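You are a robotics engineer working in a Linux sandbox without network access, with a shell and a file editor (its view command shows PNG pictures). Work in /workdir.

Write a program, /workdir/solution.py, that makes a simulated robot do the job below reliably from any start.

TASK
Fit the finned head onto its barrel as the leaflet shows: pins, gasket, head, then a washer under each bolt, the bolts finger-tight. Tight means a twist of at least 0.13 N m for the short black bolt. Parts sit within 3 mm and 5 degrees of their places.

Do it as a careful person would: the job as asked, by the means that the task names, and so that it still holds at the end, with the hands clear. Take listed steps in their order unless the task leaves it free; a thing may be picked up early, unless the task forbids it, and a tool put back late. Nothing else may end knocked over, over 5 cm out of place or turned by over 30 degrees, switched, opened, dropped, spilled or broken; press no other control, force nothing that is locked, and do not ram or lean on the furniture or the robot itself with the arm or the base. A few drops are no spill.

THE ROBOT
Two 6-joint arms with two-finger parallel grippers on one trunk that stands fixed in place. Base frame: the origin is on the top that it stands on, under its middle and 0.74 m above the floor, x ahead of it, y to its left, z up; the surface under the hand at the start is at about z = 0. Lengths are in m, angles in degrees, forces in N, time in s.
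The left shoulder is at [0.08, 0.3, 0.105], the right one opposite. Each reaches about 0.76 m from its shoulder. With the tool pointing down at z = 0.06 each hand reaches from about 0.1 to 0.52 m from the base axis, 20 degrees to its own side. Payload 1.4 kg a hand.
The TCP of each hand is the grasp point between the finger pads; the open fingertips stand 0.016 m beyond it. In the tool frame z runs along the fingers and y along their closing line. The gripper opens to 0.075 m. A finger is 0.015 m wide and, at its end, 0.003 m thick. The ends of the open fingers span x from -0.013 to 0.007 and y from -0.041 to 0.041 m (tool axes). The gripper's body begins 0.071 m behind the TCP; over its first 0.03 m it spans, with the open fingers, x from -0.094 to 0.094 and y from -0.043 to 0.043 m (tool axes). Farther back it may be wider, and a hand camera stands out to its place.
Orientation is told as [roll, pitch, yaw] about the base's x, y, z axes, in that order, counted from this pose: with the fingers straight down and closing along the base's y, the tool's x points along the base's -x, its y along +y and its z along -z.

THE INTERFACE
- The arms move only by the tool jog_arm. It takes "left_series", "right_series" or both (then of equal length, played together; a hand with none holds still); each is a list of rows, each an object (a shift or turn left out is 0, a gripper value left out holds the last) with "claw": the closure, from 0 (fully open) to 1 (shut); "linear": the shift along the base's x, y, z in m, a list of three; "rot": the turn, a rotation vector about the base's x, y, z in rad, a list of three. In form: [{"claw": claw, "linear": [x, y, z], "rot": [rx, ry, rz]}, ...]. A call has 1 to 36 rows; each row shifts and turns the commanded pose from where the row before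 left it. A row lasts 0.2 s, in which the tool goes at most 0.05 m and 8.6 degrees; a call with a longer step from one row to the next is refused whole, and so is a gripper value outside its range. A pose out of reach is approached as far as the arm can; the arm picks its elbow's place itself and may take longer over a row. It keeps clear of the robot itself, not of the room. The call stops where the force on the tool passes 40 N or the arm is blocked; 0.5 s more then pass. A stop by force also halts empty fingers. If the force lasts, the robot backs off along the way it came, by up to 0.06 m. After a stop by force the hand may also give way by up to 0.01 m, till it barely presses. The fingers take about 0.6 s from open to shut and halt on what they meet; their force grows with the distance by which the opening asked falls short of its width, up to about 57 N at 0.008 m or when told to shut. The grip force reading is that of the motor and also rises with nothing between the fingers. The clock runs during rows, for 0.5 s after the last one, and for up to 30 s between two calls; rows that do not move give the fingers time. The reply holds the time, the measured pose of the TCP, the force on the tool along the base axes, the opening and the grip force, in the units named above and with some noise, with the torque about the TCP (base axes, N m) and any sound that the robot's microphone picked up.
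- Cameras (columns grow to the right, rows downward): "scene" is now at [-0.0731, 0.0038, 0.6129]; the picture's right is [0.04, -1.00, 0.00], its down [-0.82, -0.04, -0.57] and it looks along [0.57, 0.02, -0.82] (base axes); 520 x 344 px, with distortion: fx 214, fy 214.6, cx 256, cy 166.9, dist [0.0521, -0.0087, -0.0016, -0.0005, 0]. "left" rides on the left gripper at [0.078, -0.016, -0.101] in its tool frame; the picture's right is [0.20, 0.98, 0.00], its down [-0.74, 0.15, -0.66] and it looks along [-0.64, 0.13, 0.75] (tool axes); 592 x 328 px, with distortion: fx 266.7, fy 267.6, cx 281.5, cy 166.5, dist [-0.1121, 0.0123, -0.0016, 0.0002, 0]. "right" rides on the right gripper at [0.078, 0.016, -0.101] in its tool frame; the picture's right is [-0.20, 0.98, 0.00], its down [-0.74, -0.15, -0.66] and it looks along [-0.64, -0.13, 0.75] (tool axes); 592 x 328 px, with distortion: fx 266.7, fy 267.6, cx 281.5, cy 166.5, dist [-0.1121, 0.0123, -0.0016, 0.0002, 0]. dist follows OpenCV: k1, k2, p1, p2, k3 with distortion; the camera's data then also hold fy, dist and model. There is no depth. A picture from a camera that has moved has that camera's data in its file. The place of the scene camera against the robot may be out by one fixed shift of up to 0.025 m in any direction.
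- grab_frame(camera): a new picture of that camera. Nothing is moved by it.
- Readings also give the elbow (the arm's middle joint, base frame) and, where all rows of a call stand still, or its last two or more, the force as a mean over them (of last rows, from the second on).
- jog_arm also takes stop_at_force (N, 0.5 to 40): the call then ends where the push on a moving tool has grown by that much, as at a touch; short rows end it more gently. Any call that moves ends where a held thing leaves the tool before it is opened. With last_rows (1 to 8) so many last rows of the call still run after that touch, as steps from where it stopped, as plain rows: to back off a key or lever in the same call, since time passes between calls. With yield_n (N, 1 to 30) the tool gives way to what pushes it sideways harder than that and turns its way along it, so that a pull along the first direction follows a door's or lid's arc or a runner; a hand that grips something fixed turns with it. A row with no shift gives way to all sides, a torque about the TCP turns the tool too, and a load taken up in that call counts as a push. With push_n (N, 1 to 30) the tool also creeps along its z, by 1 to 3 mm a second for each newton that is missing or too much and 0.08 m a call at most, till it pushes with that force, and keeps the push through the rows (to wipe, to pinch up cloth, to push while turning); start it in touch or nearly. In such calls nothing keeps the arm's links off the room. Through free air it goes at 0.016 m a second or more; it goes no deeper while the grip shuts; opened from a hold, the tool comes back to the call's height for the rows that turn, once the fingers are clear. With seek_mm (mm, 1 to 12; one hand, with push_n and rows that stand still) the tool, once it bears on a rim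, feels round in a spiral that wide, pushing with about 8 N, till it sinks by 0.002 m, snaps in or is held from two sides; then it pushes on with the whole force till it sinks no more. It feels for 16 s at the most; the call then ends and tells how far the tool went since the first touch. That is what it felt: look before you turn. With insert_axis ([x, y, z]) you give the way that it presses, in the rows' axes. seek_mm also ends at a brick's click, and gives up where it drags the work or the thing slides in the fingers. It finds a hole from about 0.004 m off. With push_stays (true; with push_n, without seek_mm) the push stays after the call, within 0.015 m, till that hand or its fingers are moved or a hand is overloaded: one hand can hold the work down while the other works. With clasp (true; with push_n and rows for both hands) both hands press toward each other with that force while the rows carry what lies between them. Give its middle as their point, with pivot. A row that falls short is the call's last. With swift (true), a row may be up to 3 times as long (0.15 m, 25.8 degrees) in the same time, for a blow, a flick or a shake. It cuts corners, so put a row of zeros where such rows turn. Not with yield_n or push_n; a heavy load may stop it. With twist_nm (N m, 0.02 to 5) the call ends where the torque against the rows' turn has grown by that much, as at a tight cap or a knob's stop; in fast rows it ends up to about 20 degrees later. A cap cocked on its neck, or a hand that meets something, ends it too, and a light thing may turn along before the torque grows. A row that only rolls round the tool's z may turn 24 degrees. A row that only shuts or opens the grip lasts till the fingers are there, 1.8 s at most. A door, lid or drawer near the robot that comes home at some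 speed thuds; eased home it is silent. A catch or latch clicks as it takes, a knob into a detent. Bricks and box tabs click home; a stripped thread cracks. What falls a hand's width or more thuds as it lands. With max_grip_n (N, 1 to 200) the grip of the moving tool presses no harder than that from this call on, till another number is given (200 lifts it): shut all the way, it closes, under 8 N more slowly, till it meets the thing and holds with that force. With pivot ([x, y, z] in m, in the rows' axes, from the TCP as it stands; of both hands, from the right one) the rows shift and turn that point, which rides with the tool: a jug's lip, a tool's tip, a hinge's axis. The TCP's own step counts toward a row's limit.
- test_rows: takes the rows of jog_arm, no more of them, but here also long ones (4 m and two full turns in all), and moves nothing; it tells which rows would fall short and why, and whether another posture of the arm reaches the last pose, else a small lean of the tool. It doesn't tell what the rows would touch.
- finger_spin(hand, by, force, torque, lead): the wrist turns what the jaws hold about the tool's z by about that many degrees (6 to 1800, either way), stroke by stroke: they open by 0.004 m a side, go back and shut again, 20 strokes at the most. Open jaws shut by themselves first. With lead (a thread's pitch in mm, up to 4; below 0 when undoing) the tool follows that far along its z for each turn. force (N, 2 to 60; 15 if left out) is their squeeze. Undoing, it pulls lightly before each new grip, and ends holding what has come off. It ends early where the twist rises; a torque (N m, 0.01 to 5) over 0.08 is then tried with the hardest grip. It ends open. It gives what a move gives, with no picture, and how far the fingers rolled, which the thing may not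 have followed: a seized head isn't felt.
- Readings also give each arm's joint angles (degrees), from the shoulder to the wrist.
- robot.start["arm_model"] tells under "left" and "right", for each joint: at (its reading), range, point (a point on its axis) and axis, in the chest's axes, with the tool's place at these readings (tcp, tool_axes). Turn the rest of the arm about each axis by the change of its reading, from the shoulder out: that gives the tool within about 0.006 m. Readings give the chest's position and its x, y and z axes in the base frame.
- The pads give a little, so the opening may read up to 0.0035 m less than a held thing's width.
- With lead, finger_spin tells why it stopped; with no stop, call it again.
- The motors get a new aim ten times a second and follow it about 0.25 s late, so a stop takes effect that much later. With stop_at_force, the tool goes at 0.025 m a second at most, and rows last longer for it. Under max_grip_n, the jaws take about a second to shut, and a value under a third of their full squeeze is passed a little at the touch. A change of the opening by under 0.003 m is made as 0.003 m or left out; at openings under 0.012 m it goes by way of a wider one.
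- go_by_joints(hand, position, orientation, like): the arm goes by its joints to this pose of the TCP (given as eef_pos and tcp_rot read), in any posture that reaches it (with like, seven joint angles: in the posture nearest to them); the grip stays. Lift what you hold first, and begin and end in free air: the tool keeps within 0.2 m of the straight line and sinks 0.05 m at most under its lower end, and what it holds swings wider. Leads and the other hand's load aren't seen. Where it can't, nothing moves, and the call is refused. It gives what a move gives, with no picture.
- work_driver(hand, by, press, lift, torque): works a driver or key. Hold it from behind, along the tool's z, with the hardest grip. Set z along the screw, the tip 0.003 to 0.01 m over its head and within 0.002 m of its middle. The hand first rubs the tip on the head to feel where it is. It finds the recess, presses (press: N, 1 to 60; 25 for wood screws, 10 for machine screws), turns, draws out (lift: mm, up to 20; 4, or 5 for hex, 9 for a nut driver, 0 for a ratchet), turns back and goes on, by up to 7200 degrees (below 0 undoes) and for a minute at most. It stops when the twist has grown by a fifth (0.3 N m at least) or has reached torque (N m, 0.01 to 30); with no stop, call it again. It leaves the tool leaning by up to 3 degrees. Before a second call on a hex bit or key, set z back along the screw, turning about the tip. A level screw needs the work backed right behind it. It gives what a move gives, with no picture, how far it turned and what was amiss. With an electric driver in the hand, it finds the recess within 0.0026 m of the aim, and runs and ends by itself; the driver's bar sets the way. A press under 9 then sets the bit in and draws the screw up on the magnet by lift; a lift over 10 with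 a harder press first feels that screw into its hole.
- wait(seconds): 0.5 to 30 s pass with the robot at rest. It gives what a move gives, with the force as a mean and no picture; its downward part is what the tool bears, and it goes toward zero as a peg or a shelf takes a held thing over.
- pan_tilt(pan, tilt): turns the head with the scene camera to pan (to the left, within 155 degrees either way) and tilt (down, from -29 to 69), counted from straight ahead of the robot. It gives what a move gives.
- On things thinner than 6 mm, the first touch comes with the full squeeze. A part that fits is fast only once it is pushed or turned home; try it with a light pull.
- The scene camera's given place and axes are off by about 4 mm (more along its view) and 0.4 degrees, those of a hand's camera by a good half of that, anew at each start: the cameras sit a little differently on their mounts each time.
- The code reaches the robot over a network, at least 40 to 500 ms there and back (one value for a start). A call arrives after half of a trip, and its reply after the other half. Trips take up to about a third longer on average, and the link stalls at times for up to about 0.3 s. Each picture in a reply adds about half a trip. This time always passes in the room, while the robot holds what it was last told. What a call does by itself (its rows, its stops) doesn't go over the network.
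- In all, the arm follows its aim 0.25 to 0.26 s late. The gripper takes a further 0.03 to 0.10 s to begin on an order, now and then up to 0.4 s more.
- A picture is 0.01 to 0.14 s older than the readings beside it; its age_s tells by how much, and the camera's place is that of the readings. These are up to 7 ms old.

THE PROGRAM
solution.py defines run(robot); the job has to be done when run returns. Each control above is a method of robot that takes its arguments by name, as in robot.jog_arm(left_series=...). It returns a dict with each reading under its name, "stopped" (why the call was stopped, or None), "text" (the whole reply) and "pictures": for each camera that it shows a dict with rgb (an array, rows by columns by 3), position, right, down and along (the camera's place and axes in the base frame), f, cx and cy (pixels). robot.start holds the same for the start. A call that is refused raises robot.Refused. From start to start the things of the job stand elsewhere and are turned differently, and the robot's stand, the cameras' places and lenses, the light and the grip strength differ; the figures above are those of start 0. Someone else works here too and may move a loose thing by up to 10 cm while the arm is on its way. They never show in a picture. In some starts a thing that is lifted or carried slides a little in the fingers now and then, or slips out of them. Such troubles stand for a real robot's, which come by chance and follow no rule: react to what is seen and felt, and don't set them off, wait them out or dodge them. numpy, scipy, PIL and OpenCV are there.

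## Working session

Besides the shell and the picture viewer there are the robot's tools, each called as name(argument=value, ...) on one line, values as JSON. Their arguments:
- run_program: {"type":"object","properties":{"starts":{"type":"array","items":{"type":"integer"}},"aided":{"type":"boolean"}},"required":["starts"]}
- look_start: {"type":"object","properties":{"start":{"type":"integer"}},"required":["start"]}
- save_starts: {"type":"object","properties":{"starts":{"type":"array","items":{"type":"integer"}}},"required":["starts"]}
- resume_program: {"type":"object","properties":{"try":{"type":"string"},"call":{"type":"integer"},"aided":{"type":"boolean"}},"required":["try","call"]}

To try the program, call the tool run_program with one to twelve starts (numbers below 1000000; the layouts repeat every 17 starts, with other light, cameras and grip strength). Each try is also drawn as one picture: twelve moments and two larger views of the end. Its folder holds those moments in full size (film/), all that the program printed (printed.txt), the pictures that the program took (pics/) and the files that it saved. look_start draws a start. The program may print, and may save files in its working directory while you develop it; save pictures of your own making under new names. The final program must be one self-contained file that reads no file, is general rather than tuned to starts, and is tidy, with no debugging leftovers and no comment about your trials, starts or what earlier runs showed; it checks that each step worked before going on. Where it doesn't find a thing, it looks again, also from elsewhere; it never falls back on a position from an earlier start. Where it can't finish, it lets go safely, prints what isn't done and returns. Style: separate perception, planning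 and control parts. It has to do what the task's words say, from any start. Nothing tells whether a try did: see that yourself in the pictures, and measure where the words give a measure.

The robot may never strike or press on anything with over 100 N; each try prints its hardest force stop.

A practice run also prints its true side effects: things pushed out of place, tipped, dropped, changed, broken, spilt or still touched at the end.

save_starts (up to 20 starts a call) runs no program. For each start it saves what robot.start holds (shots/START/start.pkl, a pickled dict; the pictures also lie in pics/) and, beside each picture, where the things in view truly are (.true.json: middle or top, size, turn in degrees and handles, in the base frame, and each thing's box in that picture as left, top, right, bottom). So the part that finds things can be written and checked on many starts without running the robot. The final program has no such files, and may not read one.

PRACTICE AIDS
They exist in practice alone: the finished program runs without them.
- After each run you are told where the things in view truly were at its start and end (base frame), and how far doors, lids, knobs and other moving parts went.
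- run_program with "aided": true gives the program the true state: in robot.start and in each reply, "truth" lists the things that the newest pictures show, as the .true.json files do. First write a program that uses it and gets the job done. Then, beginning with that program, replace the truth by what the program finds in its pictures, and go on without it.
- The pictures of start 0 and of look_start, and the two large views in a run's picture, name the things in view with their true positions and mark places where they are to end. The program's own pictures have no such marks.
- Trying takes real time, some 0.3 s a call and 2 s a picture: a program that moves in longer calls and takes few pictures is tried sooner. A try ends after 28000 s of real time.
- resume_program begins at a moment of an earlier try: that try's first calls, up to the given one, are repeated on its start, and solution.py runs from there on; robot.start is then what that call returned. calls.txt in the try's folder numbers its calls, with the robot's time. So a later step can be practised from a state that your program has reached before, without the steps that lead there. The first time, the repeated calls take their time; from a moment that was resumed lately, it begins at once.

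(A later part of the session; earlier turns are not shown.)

View /workdir/v/a.png

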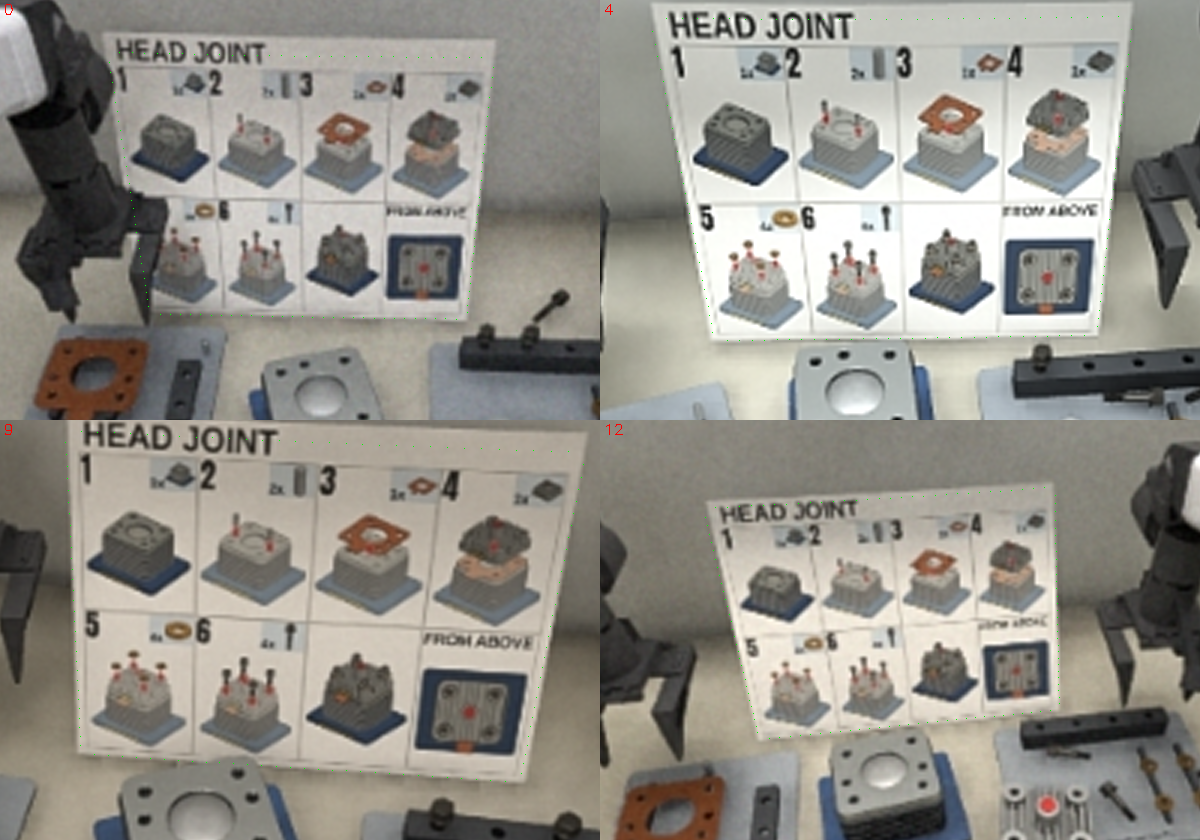

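```bash
cd /workdir/dev; ls -la . m; wc -l m/*; cat m/a_geom.py m/c_kin.py
```

```text
.:
total 769368
drwxr-xr-x 3 agent agent      4096 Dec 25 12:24 .
drwxr-xr-x 9 agent agent      4096 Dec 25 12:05 ..
-rw-r--r-- 1 agent agent 392048921 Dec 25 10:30 D1.pkl
-rw-r--r-- 1 agent agent 392048952 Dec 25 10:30 D2.pkl
-rw-r--r-- 1 agent agent      4193 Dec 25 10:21 base0.py
-rwxr-xr-x 1 agent agent       278 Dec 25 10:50 build.sh
-rw-r--r-- 1 agent agent      1124 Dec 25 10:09 e1.py
-rw-r--r-- 1 agent agent       676 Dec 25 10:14 e2.py
-rw-r--r-- 1 agent agent      1881 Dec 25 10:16 e3.py
-rw-r--r-- 1 agent agent      1774 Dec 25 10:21 e4.py
-rw-r--r-- 1 agent agent      1942 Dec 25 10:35 e5.py
-rw-r--r-- 1 agent agent       547 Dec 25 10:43 f1.py
-rw-r--r-- 1 agent agent       877 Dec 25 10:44 f2.py
-rw-r--r-- 1 agent agent      2069 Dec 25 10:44 f3.py
-rw-r--r-- 1 agent agent      1635 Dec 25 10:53 f4.py
-rw-r--r-- 1 agent agent       691 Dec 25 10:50 fake.py
-rw-r--r-- 1 agent agent   3495578 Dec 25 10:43 fing.pkl
-rw-r--r-- 1 agent agent      2269 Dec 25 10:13 fitkin.py
-rw-r--r-- 1 agent agent      1553 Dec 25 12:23 fitmodel.py
-rw-r--r-- 1 agent agent      2490 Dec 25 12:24 fm2.py
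-rw-r--r-- 1 agent agent      1591 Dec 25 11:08 fr1.py
-rw-r--r-- 1 agent agent      1184 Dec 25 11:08 fr2.py
-rw-r--r-- 1 agent agent       362 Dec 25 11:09 fr3.py
-rw-r--r-- 1 agent agent       586 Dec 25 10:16 g1.py
-rw-r--r-- 1 agent agent       410 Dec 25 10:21 g2.py
-rw-r--r-- 1 agent agent       573 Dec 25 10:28 g3.py
-rw-r--r-- 1 agent agent      1638 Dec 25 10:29 g4.py
-rw-r--r-- 1 agent agent      1076 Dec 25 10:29 g5.py
-rw-r--r-- 1 agent agent      1232 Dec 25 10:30 g6.py
-rw-r--r-- 1 agent agent       664 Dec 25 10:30 g7.py
-rw-r--r-- 1 agent agent      2546 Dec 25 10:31 g8.py
-rw-r--r-- 1 agent agent      3088 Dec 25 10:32 g9.py
-rw-r--r-- 1 agent agent      2303 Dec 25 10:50 harness.py
-rw-r--r-- 1 agent agent       831 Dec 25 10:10 kin.py
-rw-r--r-- 1 agent agent       648 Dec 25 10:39 lay.py
-rw-r--r-- 1 agent agent      4103 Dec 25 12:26 lib.py
drwxr-xr-x 2 agent agent      4096 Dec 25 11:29 m
-rw-r--r-- 1 agent agent       730 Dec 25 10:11 mont.py
-rw-r--r-- 1 agent agent      1722 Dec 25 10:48 t1.py
-rw-r--r-- 1 agent agent       416 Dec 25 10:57 v1.py
-rw-r--r-- 1 agent agent      8202 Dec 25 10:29 vis0.py
-rw-r--r-- 1 agent agent       616 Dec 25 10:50 x1.py
-rw-r--r-- 1 agent agent      1838 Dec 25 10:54 x2.py
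-rw-r--r-- 1 agent agent      4626 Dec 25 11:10 x3.py
-rw-r--r-- 1 agent agent      2136 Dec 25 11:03 x4.py
-rw-r--r-- 1 agent agent      1333 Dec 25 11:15 x5.py
-rw-r--r-- 1 agent agent       532 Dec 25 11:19 x6.py
-rw-r--r-- 1 agent agent      2382 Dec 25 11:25 x7.py
-rw-r--r-- 1 agent agent      1945 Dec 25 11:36 x8.py
-rw-r--r-- 1 agent agent      1651 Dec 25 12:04 x9.py
-rw-r--r-- 1 agent agent      7584 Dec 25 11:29 xlib.py

m:
total 64
drwxr-xr-x 2 agent agent  4096 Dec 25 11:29 .
drwxr-xr-x 3 agent agent  4096 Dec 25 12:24 ..
-rw-r--r-- 1 agent agent  2636 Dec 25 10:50 a_geom.py
-rw-r--r-- 1 agent agent  2651 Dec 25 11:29 b_parts.py
-rw-r--r-- 1 agent agent  5931 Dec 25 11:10 c_kin.py
-rw-r--r-- 1 agent agent 11677 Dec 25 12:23 d_vision.py
-rw-r--r-- 1 agent agent  4584 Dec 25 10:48 e_calib.py
-rw-r--r-- 1 agent agent  5898 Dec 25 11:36 f_plan.py
-rw-r--r-- 1 agent agent  9978 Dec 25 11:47 g_arm.py
  105 m/a_geom.py
   48 m/b_parts.py
  125 m/c_kin.py
  222 m/d_vision.py
   92 m/e_calib.py
  124 m/f_plan.py
  199 m/g_arm.py
  915 total
"""Fits the finned head onto its barrel: pins, gasket, head, washers, bolts.

Lengths are in metres and angles in degrees. Poses are 4 x 4 matrices.
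"""
import itertools

import cv2
import numpy as np
from numpy.linalg import inv, norm
from scipy import ndimage
from scipy.spatial import ConvexHull
from scipy.spatial.transform import Rotation

MM = 0.001
DEG = np.pi / 180
X, Y, Z = np.eye(3)


class Trouble(Exception):
    """A step did not work out."""


# ---------------------------------------------------------------- geometry

def frame(rot=None, pos=(0, 0, 0)):
    pose = np.eye(4)
    if rot is not None:
        pose[:3, :3] = rot
    pose[:3, 3] = pos
    return pose


def shift(x=0.0, y=0.0, z=0.0):
    return frame(None, (x, y, z))


def turn(axis, angle):
    """Rotation about the x, y or z axis (0, 1, 2)."""
    i, j = (axis + 1) % 3, (axis + 2) % 3
    pose = np.eye(4)
    pose[i, i] = pose[j, j] = np.cos(angle * DEG)
    pose[j, i] = np.sin(angle * DEG)
    pose[i, j] = -pose[j, i]
    return pose


def upright(x, y, z, yaw=0.0):
    return shift(x, y, z) @ turn(2, yaw)


def yaw_of(pose):
    return np.arctan2(pose[1, 0], pose[0, 0]) / DEG


def wrap(angle, period=360.0):
    return (angle + period / 2) % period - period / 2


def unit(v):
    return v / np.maximum(norm(v, axis=-1, keepdims=True), 1e-12)


def angle_between(a, b):
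    return np.arccos(np.clip(unit(a) @ unit(b), -1, 1)) / DEG


def place(pose, points):
    return np.asarray(points) @ pose[:3, :3].T + pose[:3, 3]


def twist(v):
    """Pose from a shift and a rotation vector."""
    return frame(cv2.Rodrigues(np.array(v[3:], float))[0], v[:3])


def untwist(pose):
    return np.r_[pose[:3, 3], Rotation.from_matrix(pose[:3, :3]).as_rotvec()]


def adjoint(pose):
    rot = pose[:3, :3]
    out = np.zeros((6, 6))
    out[:3, :3] = out[3:, 3:] = rot
    out[:3, 3:] = np.cross(pose[:3, 3], rot.T).T
    return out


def gap(start, goal):
    """Shift and rotation vector, in base axes, that lead from one pose to another."""
    return np.r_[goal[:3, 3] - start[:3, 3],
                 Rotation.from_matrix(goal[:3, :3] @ start[:3, :3].T).as_rotvec()]


def turned_about(pose, point, rotvec):
    return shift(*point) @ twist(np.r_[0, 0, 0, rotvec]) @ shift(*-np.asarray(point)) @ pose


def aligning(a, b):
    """Rotation vector of the shortest turn from direction a to direction b."""
    return unit(np.cross(a, b)) * angle_between(a, b) * DEG


def spread(mm, deg):
    """Six standard deviations from three in millimetres and three in degrees."""
    return np.r_[np.broadcast_to(mm, 3) * MM, np.broadcast_to(deg, 3) * DEG]


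# ---------------------------------------------------------------- kinematics

FINGERS_DOWN = turn(1, 180)
LOWER = np.array([-148, -88, 2, -88, 2, -118.0])
UPPER = np.array([173, 118, 175, 88, 178, 118.0])
UPPER_ARM, FOREARM, WRIST = (0, 0, 0.264), (-0.06, 0, 0.245), (0, 0, -0.0743)
HAND = (-0.044, 0, -0.1658)

# How the true arm differs from its readings: link, axis of the twist, mean, deviation.
# Link 6 is the mount of the hand's camera.
FLAWS = [(0, 0, 8, 14), (0, 1, 0, 5), (0, 2, -1.5, 3), (0, 3, 0, 0.2), (0, 4, -1.05, 0.4),
         (0, 5, 0, 1.0), (1, 4, 0.2, 0.5), (1, 5, -0.1, 0.4), (2, 2, 0, 0.5), (2, 3, 0.1, 0.2),
         (2, 4, 0.9, 1.2), (3, 4, 0, 1.8), (4, 3, 0, 1.5), (4, 4, 1.2, 2.0), (5, 4, 0, 0.15),
         (5, 5, 0, 2.3), (6, 0, 0, 1.8), (6, 1, 0, 1.5), (6, 2, 0, 3), (6, 3, 0, 0.15),
         (6, 4, 0, 0.15), (6, 5, 0, 0.15)]
FLAW_LINK, FLAW_AXIS = np.array(FLAWS)[:, :2].astype(int).T
FLAW_MEAN, FLAW_SPREAD = np.array(FLAWS)[:, 2:].T * np.where(FLAW_AXIS < 3, MM, DEG)
BACKLASH = np.array([0.13, 0, 0, 0.03, 0.03, 0.05])


def tool_pose(point, heading, tilt):
    """Hand at a point, its fingers tilted from straight down towards a heading."""
    return upright(*point, heading) @ turn(1, -tilt) @ FINGERS_DOWN


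class Kinematics:
    """One arm: where its joint readings say that the hand is, and where it truly is."""

    def __init__(self, side):
        self.sign = s = 1 if side == "left" else -1
        self.base = np.array([0.06, 0.3 * s, 0.0])
        axes = [[0.203 * s, -0.7384, -0.6431], [0.9792, 0.153 * s, 0.1333 * s], [0, -0.6568, 0.7541]]
        self.nominal_mount = frame(Rotation.from_matrix(axes).as_matrix(), (0.0781, -0.0162 * s, -0.1002))
        self.set_flaws(FLAW_MEAN)

    def set_flaws(self, flaws):
        self.flaws = flaws.copy()
        twists = np.zeros((7, 6))
        twists[FLAW_LINK, FLAW_AXIS] = flaws
        self.bends = [twist(v) for v in twists]
        self.mount = self.nominal_mount @ self.bends[6]

    def links(self, q, bends=(np.eye(4),) * 6):
        """Frames at the six joints, and last the hand's."""
        s = self.sign
        steps = (turn(2, -s * q[0]) @ shift(0.02, 0, 0.105), turn(1, q[1]) @ shift(*UPPER_ARM),
                 turn(1, q[2]) @ shift(*FOREARM), turn(1, q[3] - 180) @ shift(*WRIST),
                 turn(0, s * (q[4] - 90)), turn(2, s * q[5]) @ shift(*HAND) @ FINGERS_DOWN)
        pose, frames = shift(*self.base), []
        for bend, step in zip(bends, steps):
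            frames.append(pose @ bend)
            pose = frames[-1] @ step
        return frames + [pose]

    def nominal(self, q):
        return self.links(q)[-1]

    def axes(self, frames):
        s = self.sign
        return np.array([f[:3, k] * w for f, k, w in zip(frames, (2, 1, 1, 1, 0, 2), (-s, 1, 1, 1, s, s))])

    def slopes(self, q, at=(0, 0, 0)):
        """Shift of a point on the hand, and the hand's turn, for one degree at each joint."""
        frames = self.links(q)
        axes, origins = self.axes(frames), np.array([f[:3, 3] for f in frames[:6]])
        return np.c_[np.cross(axes, place(frames[-1], at) - origins), axes].T * DEG

    def levers(self, frames, point):
        """Lever of a weight at this point about each joint."""
        axes, reach = self.axes(frames), point - np.array([f[:3, 3] for f in frames[:6]])
        return reach[:, 0] * axes[:, 1] - reach[:, 1] * axes[:, 0]

    def torques(self, q):
        """What the arm's own weight asks of each joint, in N m."""
        frames = self.links(q)
        joints = [f[:3, 3] for f in frames]
        weights = (((joints[1] + joints[2]) / 2, 11.8, 1), ((joints[2] + joints[3]) / 2, 9.8, 2),
                   (joints[4], 4.4, 3), (place(frames[-1], (-0.03, 0, -0.11)), 9.3, 5))
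        return sum(weight * self.levers(frames, point) * (np.arange(6) <= last) for point, weight, last in weights)

    def sag(self, q):
        """How far the hand's weight turns each joint beyond its reading."""
        frames = self.links(q)
        lever = self.levers(frames, place(frames[-1], (-0.04, 0, -0.12)))
        return (np.array([0, 0.65, 0, 0.6, 0, 0]) * lever + np.array([0, 0, 0, 0.18, 0.2, 0]) * np.tanh(lever / 0.01)
                - np.array([0, 0, 0, 0, 0.13, 0]) * np.sin(2 * q * DEG))

    def true_links(self, q):
        return self.links(q + self.sag(q), self.bends)

    def true(self, q):
        return self.true_links(q)[-1]

    def solve_nominal(self, pose):
        s = self.sign
        rot = (pose @ FINGERS_DOWN)[:3, :3]
        wrist = pose[:3, 3] - rot @ HAND - self.base - 0.105 * Z
        azimuth = np.arctan2(wrist[1], wrist[0]) / DEG
        local = turn(2, -azimuth)[:3, :3] @ rot
        roll = -np.arcsin(np.clip(local[1, 2], -1, 1)) / DEG
        pitch = np.arctan2(local[0, 2], local[2, 2])
        spin = np.arctan2(local[1, 0], local[1, 1]) / DEG
        r = np.hypot(wrist[0], wrist[1]) - 0.02 - WRIST[2] * np.sin(pitch)
        z = wrist[2] - WRIST[2] * np.cos(pitch)
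        a, b = norm(UPPER_ARM), norm(FOREARM)
        cosine = (r * r + z * z - a * a - b * b) / (2 * a * b)
        if abs(cosine) > 0.97:
            return None
        bend = np.arccos(cosine)
        q2 = (np.arctan2(r, z) - np.arctan2(b * np.sin(bend), a + b * cosine)) / DEG
        q3 = (bend + np.arctan2(-FOREARM[0], FOREARM[2])) / DEG
        return np.array([-s * azimuth, q2, q3, pitch / DEG + 180 - q2 - q3, 90 + s * roll, s * spin])

    def solve(self, pose, margin=2.5, rounds=3):
        """Joint readings at which the hand truly has this pose, or None."""
        q = self.solve_nominal(pose)
        for _ in range(rounds):
            if q is None or (q < LOWER - 15).any() or (q > UPPER + 15).any():
                return None
            q = self.solve_nominal(self.nominal(q) @ inv(self.true(q)) @ pose)
        if q is None or (q < LOWER + margin).any() or (q > UPPER - margin).any():
            return None
        return q
```

```bash
cd /workdir/dev; cat m/d_vision.py m/b_parts.py
```

```text
# ---------------------------------------------------------------- perception: pictures and edges

class Picture:
    """A camera's picture. Its pose is the camera's in the frame that things are sought in."""

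    def __init__(self, data):
        self.rgb = np.ascontiguousarray(data["rgb"])
        self.smooth = cv2.GaussianBlur(self.rgb.astype(np.float32), (0, 0), 0.7)
        self.lens = np.array([[data["f"], 0, data["cx"]], [0, data["fy"], data["cy"]], [0, 0, 1]])
        self.dist = np.array(data["dist"], float)
        axes = np.array([data["right"], data["down"], data["along"]]).T
        self.pose = frame(Rotation.from_matrix(axes).as_matrix(), data["position"])
        self.height, self.width = self.rgb.shape[:2]
        self.hidden = np.zeros((self.height, self.width), bool)

    def project(self, local):
        """Pixels of points given in the camera's frame."""
        depth = np.maximum(local[..., 2], 0.5 * np.hypot(local[..., 0], local[..., 1]) + 1e-6)
        x, y = local[..., 0] / depth, local[..., 1] / depth
        k1, k2, p1, p2, k3 = self.dist
        r = x * x + y * y
        gain = 1 + r * (k1 + r * (k2 + r * k3))
        u = x * gain + 2 * p1 * x * y + p2 * (r + 2 * x * x)
        v = y * gain + p1 * (r + 2 * y * y) + 2 * p2 * x * y
        return np.stack([u * self.lens[0, 0] + self.lens[0, 2], v * self.lens[1, 1] + self.lens[1, 2]], -1)

    def pixels(self, points):
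        return self.project(place(inv(self.pose), points))

    def local_rays(self, pixels):
        flat = cv2.undistortPointsIter(np.asarray(pixels, float).reshape(-1, 1, 2), self.lens, self.dist,
                                       None, None, (cv2.TERM_CRITERIA_COUNT, 30, 0)).reshape(-1, 2)
        return unit(np.c_[flat, np.ones(len(flat))])

    def on_level(self, pixels, z):
        """Where the rays of these pixels meet a level plane."""
        rays = self.local_rays(pixels) @ self.pose[:3, :3].T
        return self.pose[:3, 3] + rays * ((z - self.pose[2, 3]) / np.minimum(rays[:, 2:], -1e-3))

    def shows(self, pixels):
        u, v = np.moveaxis(np.rint(pixels).astype(int), -1, 0)
        inside = (u > 2) & (u < self.width - 3) & (v > 2) & (v < self.height - 3)
        return inside & ~self.hidden[np.clip(v, 0, self.height - 1), np.clip(u, 0, self.width - 1)]

    def sample(self, pixels, image=None):
        u, v = np.moveaxis(np.asarray(pixels, np.float32), -1, 0)
        return cv2.remap(self.smooth if image is None else image, np.atleast_2d(u), np.atleast_2d(v),
                         cv2.INTER_CUBIC, borderMode=cv2.BORDER_REPLICATE)

    def cover(self, hulls, grow=3):
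        """Mask of the convex bodies given by their corners."""
        mask = np.zeros(self.hidden.shape, np.uint8)
        for corners in hulls:
            cv2.fillConvexPoly(mask, cv2.convexHull(np.rint(self.pixels(corners)).astype(np.int32)), 1)
        return cv2.dilate(mask, np.ones((2 * grow + 1,) * 2, np.uint8)) > 0


# An outline is an array of edge samples: place, direction, and whether the side to the left of
# that direction is darker (-1), brighter (1) or either (0).

def arc(x, y, z, radius, count, shade=0, start=0.0, sweep=360.0):
    a = (start + (np.arange(count) + 0.5) * sweep / count) * DEG
    zero = np.zeros(count)
    return np.c_[x + radius * np.cos(a), y + radius * np.sin(a), zero + z, -np.sin(a), np.cos(a), zero, zero + shade]


def segment(a, b, count, shade=0):
    a, b = np.array(a, float), np.array(b, float)
    steps = (np.arange(count) + 1) / (count + 1)
    return np.c_[a + np.outer(steps, b - a), np.tile(unit(b - a), (count, 1)), np.full(count, shade)]


def rounded_box(half_x, half_y, radius, z, shade=0):
    parts = []
    for k in range(4):
        a, b = (half_x, half_y) if k % 2 == 0 else (half_y, half_x)
        side = np.vstack([segment((a, radius - b, z), (a, b - radius, z), 26, shade),
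                          arc(a - radius, b - radius, z, radius, 6, shade, 0, 90)])
        parts.append(carried(turn(2, 90 * k), side))
    return np.vstack(parts)


def carried(pose, outline):
    return np.c_[place(pose, outline[:, :3]), outline[:, 3:6] @ pose[:3, :3].T, outline[:, 6]]


def edge_pixels(picture, local, outline):
    """Pixels and normals of an outline that has the given pose in the camera's frame."""
    pixels = picture.project(place(local, outline[:, :3]))
    along = unit(picture.project(place(local, outline[:, :3] + 1e-4 * outline[:, 3:6])) - pixels)
    return pixels, np.c_[along[:, 1], -along[:, 0]]


def nearest_edges(picture, local, outline, reach):
    """For each sample the edge nearest to it in the picture: pixel, normal and weight."""
    pixels, normals = edge_pixels(picture, local, outline)
    steps = np.arange(-reach - 1, reach + 1.01, 0.5)
    profile = picture.sample(pixels[:, None] + steps[None, :, None] * normals[:, None])
    change = profile[:, 2:] - profile[:, :-2]
    strength = np.where(outline[:, 6:] * change.sum(2) < 0, 0, norm(change, axis=2) / 1.73)
    steps, middle = steps[2:-2], strength[:, 1:-1]
    peak = (middle >= strength[:, 2:]) & (middle >= strength[:, :-2])
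    merit = np.where(peak, middle * np.exp(-0.5 * (steps / (0.7 * reach)) ** 2), 0)
    rows, best = np.arange(len(outline)), merit.argmax(1)
    a, b, c = (strength[rows, best + k] for k in range(3))
    offset = steps[best] + 0.25 * (a - c) / np.minimum(a - 2 * b + c, -1e-6)
    shown = picture.shows(pixels)
    weight = np.where(shown & (merit.max(1) > 2.5), np.minimum(b / 12, 1), 0)
    return pixels + offset[:, None] * normals, normals, weight, shown


class Fit:
    """A pose fitted to edges, the share of the visible outline that agrees, and its sharpness."""

    def __init__(self, pose, score, shown, information):
        self.pose, self.score, self.shown, self.information = pose, score, shown, information


def track(pictures, pose, shape, leeway, reaches=(6, 5, 4, 3, 2, 2), centre=None):
    """Draws a shape onto the edges in the pictures, within a leeway about its own axes.

    A shape is a function that gives the outline seen from a point in the thing's own frame.
    """
    centre = pose if centre is None else centre
    firmness = np.diag(1 / leeway ** 2)
    for reach in reaches:
        found = []
        for picture in pictures:
            outline = shape(place(inv(pose), picture.pose[:3, 3]))
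            found.append((picture, outline[:, :3], *nearest_edges(picture, inv(picture.pose) @ pose, outline, reach)))
        weight = np.concatenate([f[4] for f in found])
        for _ in range(2):
            misses, slopes = zip(*[edge_misses(f[0], pose, *f[1:4]) for f in found])
            misses, slopes = np.concatenate(misses), np.vstack(slopes)
            weighted = slopes.T * (weight / (1 + (misses / (0.25 * reach)) ** 2))
            step = -np.linalg.solve(weighted @ slopes + firmness,
                                    weighted @ misses + firmness @ untwist(inv(centre) @ pose))
            pose = pose @ twist(step)
    shown = np.concatenate([f[5] for f in found])
    agree = (weight > 0) & (np.abs(misses + slopes @ step) < 0.8)
    return Fit(pose, agree.sum() / max(shown.sum(), 1), shown.mean(), weighted @ slopes)


def edge_misses(picture, pose, points, targets, normals):
    """Distances in pixels from the edges, and how they change with a twist of the pose."""
    local = inv(picture.pose) @ pose
    seen = place(local, points)
    pixels = picture.project(seen)
    pull = np.stack([((picture.project(seen + 1e-6 * axis) - pixels) * normals).sum(1) * 1e6
                     for axis in local[:3, :3].T], 1)
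    return ((pixels - targets) * normals).sum(1), np.c_[pull, np.cross(points, pull)]


def edge_directions(picture):
    """Eight maps of how surely an edge of each direction passes near a pixel."""
    if not hasattr(picture, "directions"):
        image = cv2.GaussianBlur(picture.smooth, (0, 0), 0.7)
        gx, gy = cv2.Sobel(image, cv2.CV_32F, 1, 0) / 8, cv2.Sobel(image, cv2.CV_32F, 0, 1) / 8
        a, b = (gx * gx - gy * gy).mean(2), (2 * gx * gy).mean(2)
        maps = [np.maximum((a * np.cos(k * np.pi / 4) + b * np.sin(k * np.pi / 4)) / (np.hypot(a, b) + 9), 0) ** 2
                for k in range(8)]
        picture.directions = np.array([cv2.GaussianBlur(cv2.dilate(m, np.ones((3, 3))), (0, 0), 1.2) for m in maps],
                                      np.float32)
    return np.where(picture.hidden, np.float32(0.3), picture.directions)


def search(picture, poses, shape, reach):
    """Slides each pose's outline over the picture; gives the best places, best first."""
    border, half = 60, reach // 2
    maps = np.pad(edge_directions(picture), ((0, 0),) + ((2 * half + border,) * 2,) * 2,
                  constant_values=0.3)[:, ::2, ::2]
    found = []
    for pose in poses:
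        local = inv(picture.pose) @ pose
        outline = shape(inv(local)[:3, 3])
        pixels, normals = edge_pixels(picture, local, outline)
        bins = np.rint(np.arctan2(normals[:, 1], normals[:, 0]) / (np.pi / 8)).astype(int) % 8
        corners = np.rint((pixels + border) / 2).astype(int)
        inside = ((corners >= 0) & (corners < np.array(maps.shape[:0:-1]) - 2 * half - 1)).all(1)
        votes = np.full((2 * half + 1,) * 2, 0.3 * (~inside).sum(), np.float32)
        for k, (j, i) in zip(bins[inside], corners[inside]):
            votes += maps[k, i:i + 2 * half + 1, j:j + 2 * half + 1]
        i, j = np.unravel_index(votes.argmax(), votes.shape)
        middle = pixels.mean(0)
        rays = picture.local_rays([middle, middle + 2 * np.array([j - half, i - half])])
        found.append((votes.max() / len(outline), picture.pose @ twist(np.r_[0, 0, 0, aligning(*rays)]) @ local))
    return [pose for _, pose in sorted(found, key=lambda f: -f[0])]


def locate(picture, poses, shape, reach=48, tries=4):
    """Finds a large part that lies near one of these poses, free in all six directions."""
    eye, guesses = picture.pose[:3, 3], []
    for pose, roll, scale in itertools.product(poses, (-4, 0, 4), (-0.08, 0, 0.08)):
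        sight = pose[:3, 3] - eye
        guesses.append(shift(*sight * scale) @ turned_about(pose, eye, unit(sight) * roll * DEG))
    fits = [track([picture], pose, shape, spread(10, 3)) for pose in search(picture, guesses, shape, reach)[:tries]]
    return max(fits, key=lambda fit: fit.score * min(fit.shown, 0.6))


def flanks(x, y, low, high, radius, eye, count, shade=0):
    """The two sides of an upright cylinder as seen from a point; the shade is that of its inside."""
    toward = unit(np.array([eye[0] - x, eye[1] - y, 0]))
    across = np.cross(Z, toward) * radius
    foot, top = np.array([x, y, low]), np.array([x, y, high])
    near = toward * radius ** 2 / max(np.hypot(eye[0] - x, eye[1] - y), radius)
    return np.vstack([segment(foot + across + near, top + across + near, count, shade),
                      segment(top - across + near, foot - across + near, count, shade)])


def unhidden(outline, eye, cylinders):
    """The samples that no upright cylinder (x, y, low, high, radius) hides from a point."""
    points, rays = outline[:, :3], eye - outline[:, :3]
    keep = np.ones(len(outline), bool)
    rise = np.where(np.abs(rays[:, 2]) < 1e-9, 1e-9, rays[:, 2])
    for x, y, low, high, radius in cylinders:
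        span = np.sort([(low + 2e-4 - points[:, 2]) / rise, (high - 2e-4 - points[:, 2]) / rise], axis=0).clip(0, 1)
        offset = points[:, :2] - (x, y)
        share = (-(offset * rays[:, :2]).sum(1) / ((rays[:, :2] ** 2).sum(1) + 1e-12)).clip(*span)
        keep &= (span[1] <= span[0]) | (norm(offset + share[:, None] * rays[:, :2], axis=1) > radius - 2e-4)
    return outline[keep]


# ---------------------------------------------------------------- perception: the parts

# The barrel's and the gasket's frames lie in their top faces, the head's in its bottom face.
# Their fronts point along -y.
BOARD_Z, DECK_Z, GASKET_Z = 0.008, 0.090, 0.024
GASKET_THICKNESS, BOSS_HEIGHT, HEAD_HEIGHT = 0.002, 0.032, 0.056
BOLT_HOLES = np.array([(0.038, 0.034), (-0.038, 0.034), (-0.038, -0.034), (0.038, -0.034)])
PIN_HOLES = np.array([(0.043, -0.008), (-0.043, -0.008)])


def plate_outline(bolt_hole, pin_hole, bore, shade):
    return np.vstack([arc(x, y, 0, bolt_hole, 20, shade) for x, y in BOLT_HOLES]
                     + [arc(x, y, 0, pin_hole, 20, shade) for x, y in PIN_HOLES]
                     + [arc(0, 0, 0, bore, 60), rounded_box(0.056, 0.052, 0.012, 0)])


DECK_OUTLINE = plate_outline(0.0052, 0.00506, 0.026, -1)
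GASKET_OUTLINE = plate_outline(0.0056, 0.00525, 0.02675, 0)
HEAD_OUTLINE = np.vstack([arc(x, y, BOSS_HEIGHT, radius, count, shade) for x, y in BOLT_HOLES
                          for radius, count, shade in ((0.0135, 30, 0), (0.006, 20, -1))]
                         + [arc(0, 0, HEAD_HEIGHT, 0.0104, 30)])
SHAPES = {"barrel": lambda eye: DECK_OUTLINE, "gasket": lambda eye: GASKET_OUTLINE,
          "head": lambda eye: HEAD_OUTLINE}

# One finger, in the tool's frame with its pad at y = 0: its outline and its two convex pieces.
FINGER_EDGE = np.array([(-50.5, 2.16, -36.0), (-6.29, -0.46, 13.13), (5.32, 0.14, 15.27), (6.22, 2.62, 15.24),
                        (6.4, 7.43, -12.55), (6.51, 22.36, -48.46), (3.28, 26.32, -52.48)]) * MM
FINGER_HULLS = [np.array([(6.5, 0, 15.5), (6.5, 2.7, 15.5), (-6.5, 0, 13.5), (-6.5, 2.7, 13.5), (7, 7.5, -12),
                          (7, 0, -12), (-29, 0, -12), (-25, 7, -12)]) * MM,
                np.array([(7, 7.5, -12), (7, 0, -12), (-29, 0, -12), (-25, 7, -12), (7, 25, -54), (7, 26, -66),
                          (7, 0, -71), (-64, 0, -52), (-55, 24, -52), (-64, 0, -71), (-55, 24, -71)]) * MM]


def both_fingers(points, width):
    return [(points + Y * width / 2) * (1, side, 1) for side in (1, -1)]


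def finger_outline(width):
    return np.vstack([segment(a, b, count, shade) for corners, shade in zip(both_fingers(FINGER_EDGE, width), (1, -1))
                      for a, b, count in zip(corners, corners[1:], (16, 4, 2, 10, 16, 3))])


def hand_hulls(width):
    """The convex pieces of a hand that its own camera sees, in the tool's frame."""
    rail = np.array(list(itertools.product((-0.05, 0.008), np.linspace(-0.055, 0.055, 5), (-0.061, -0.075))))
    return [piece for hull in FINGER_HULLS for piece in both_fingers(hull, width)] + [rail]
```

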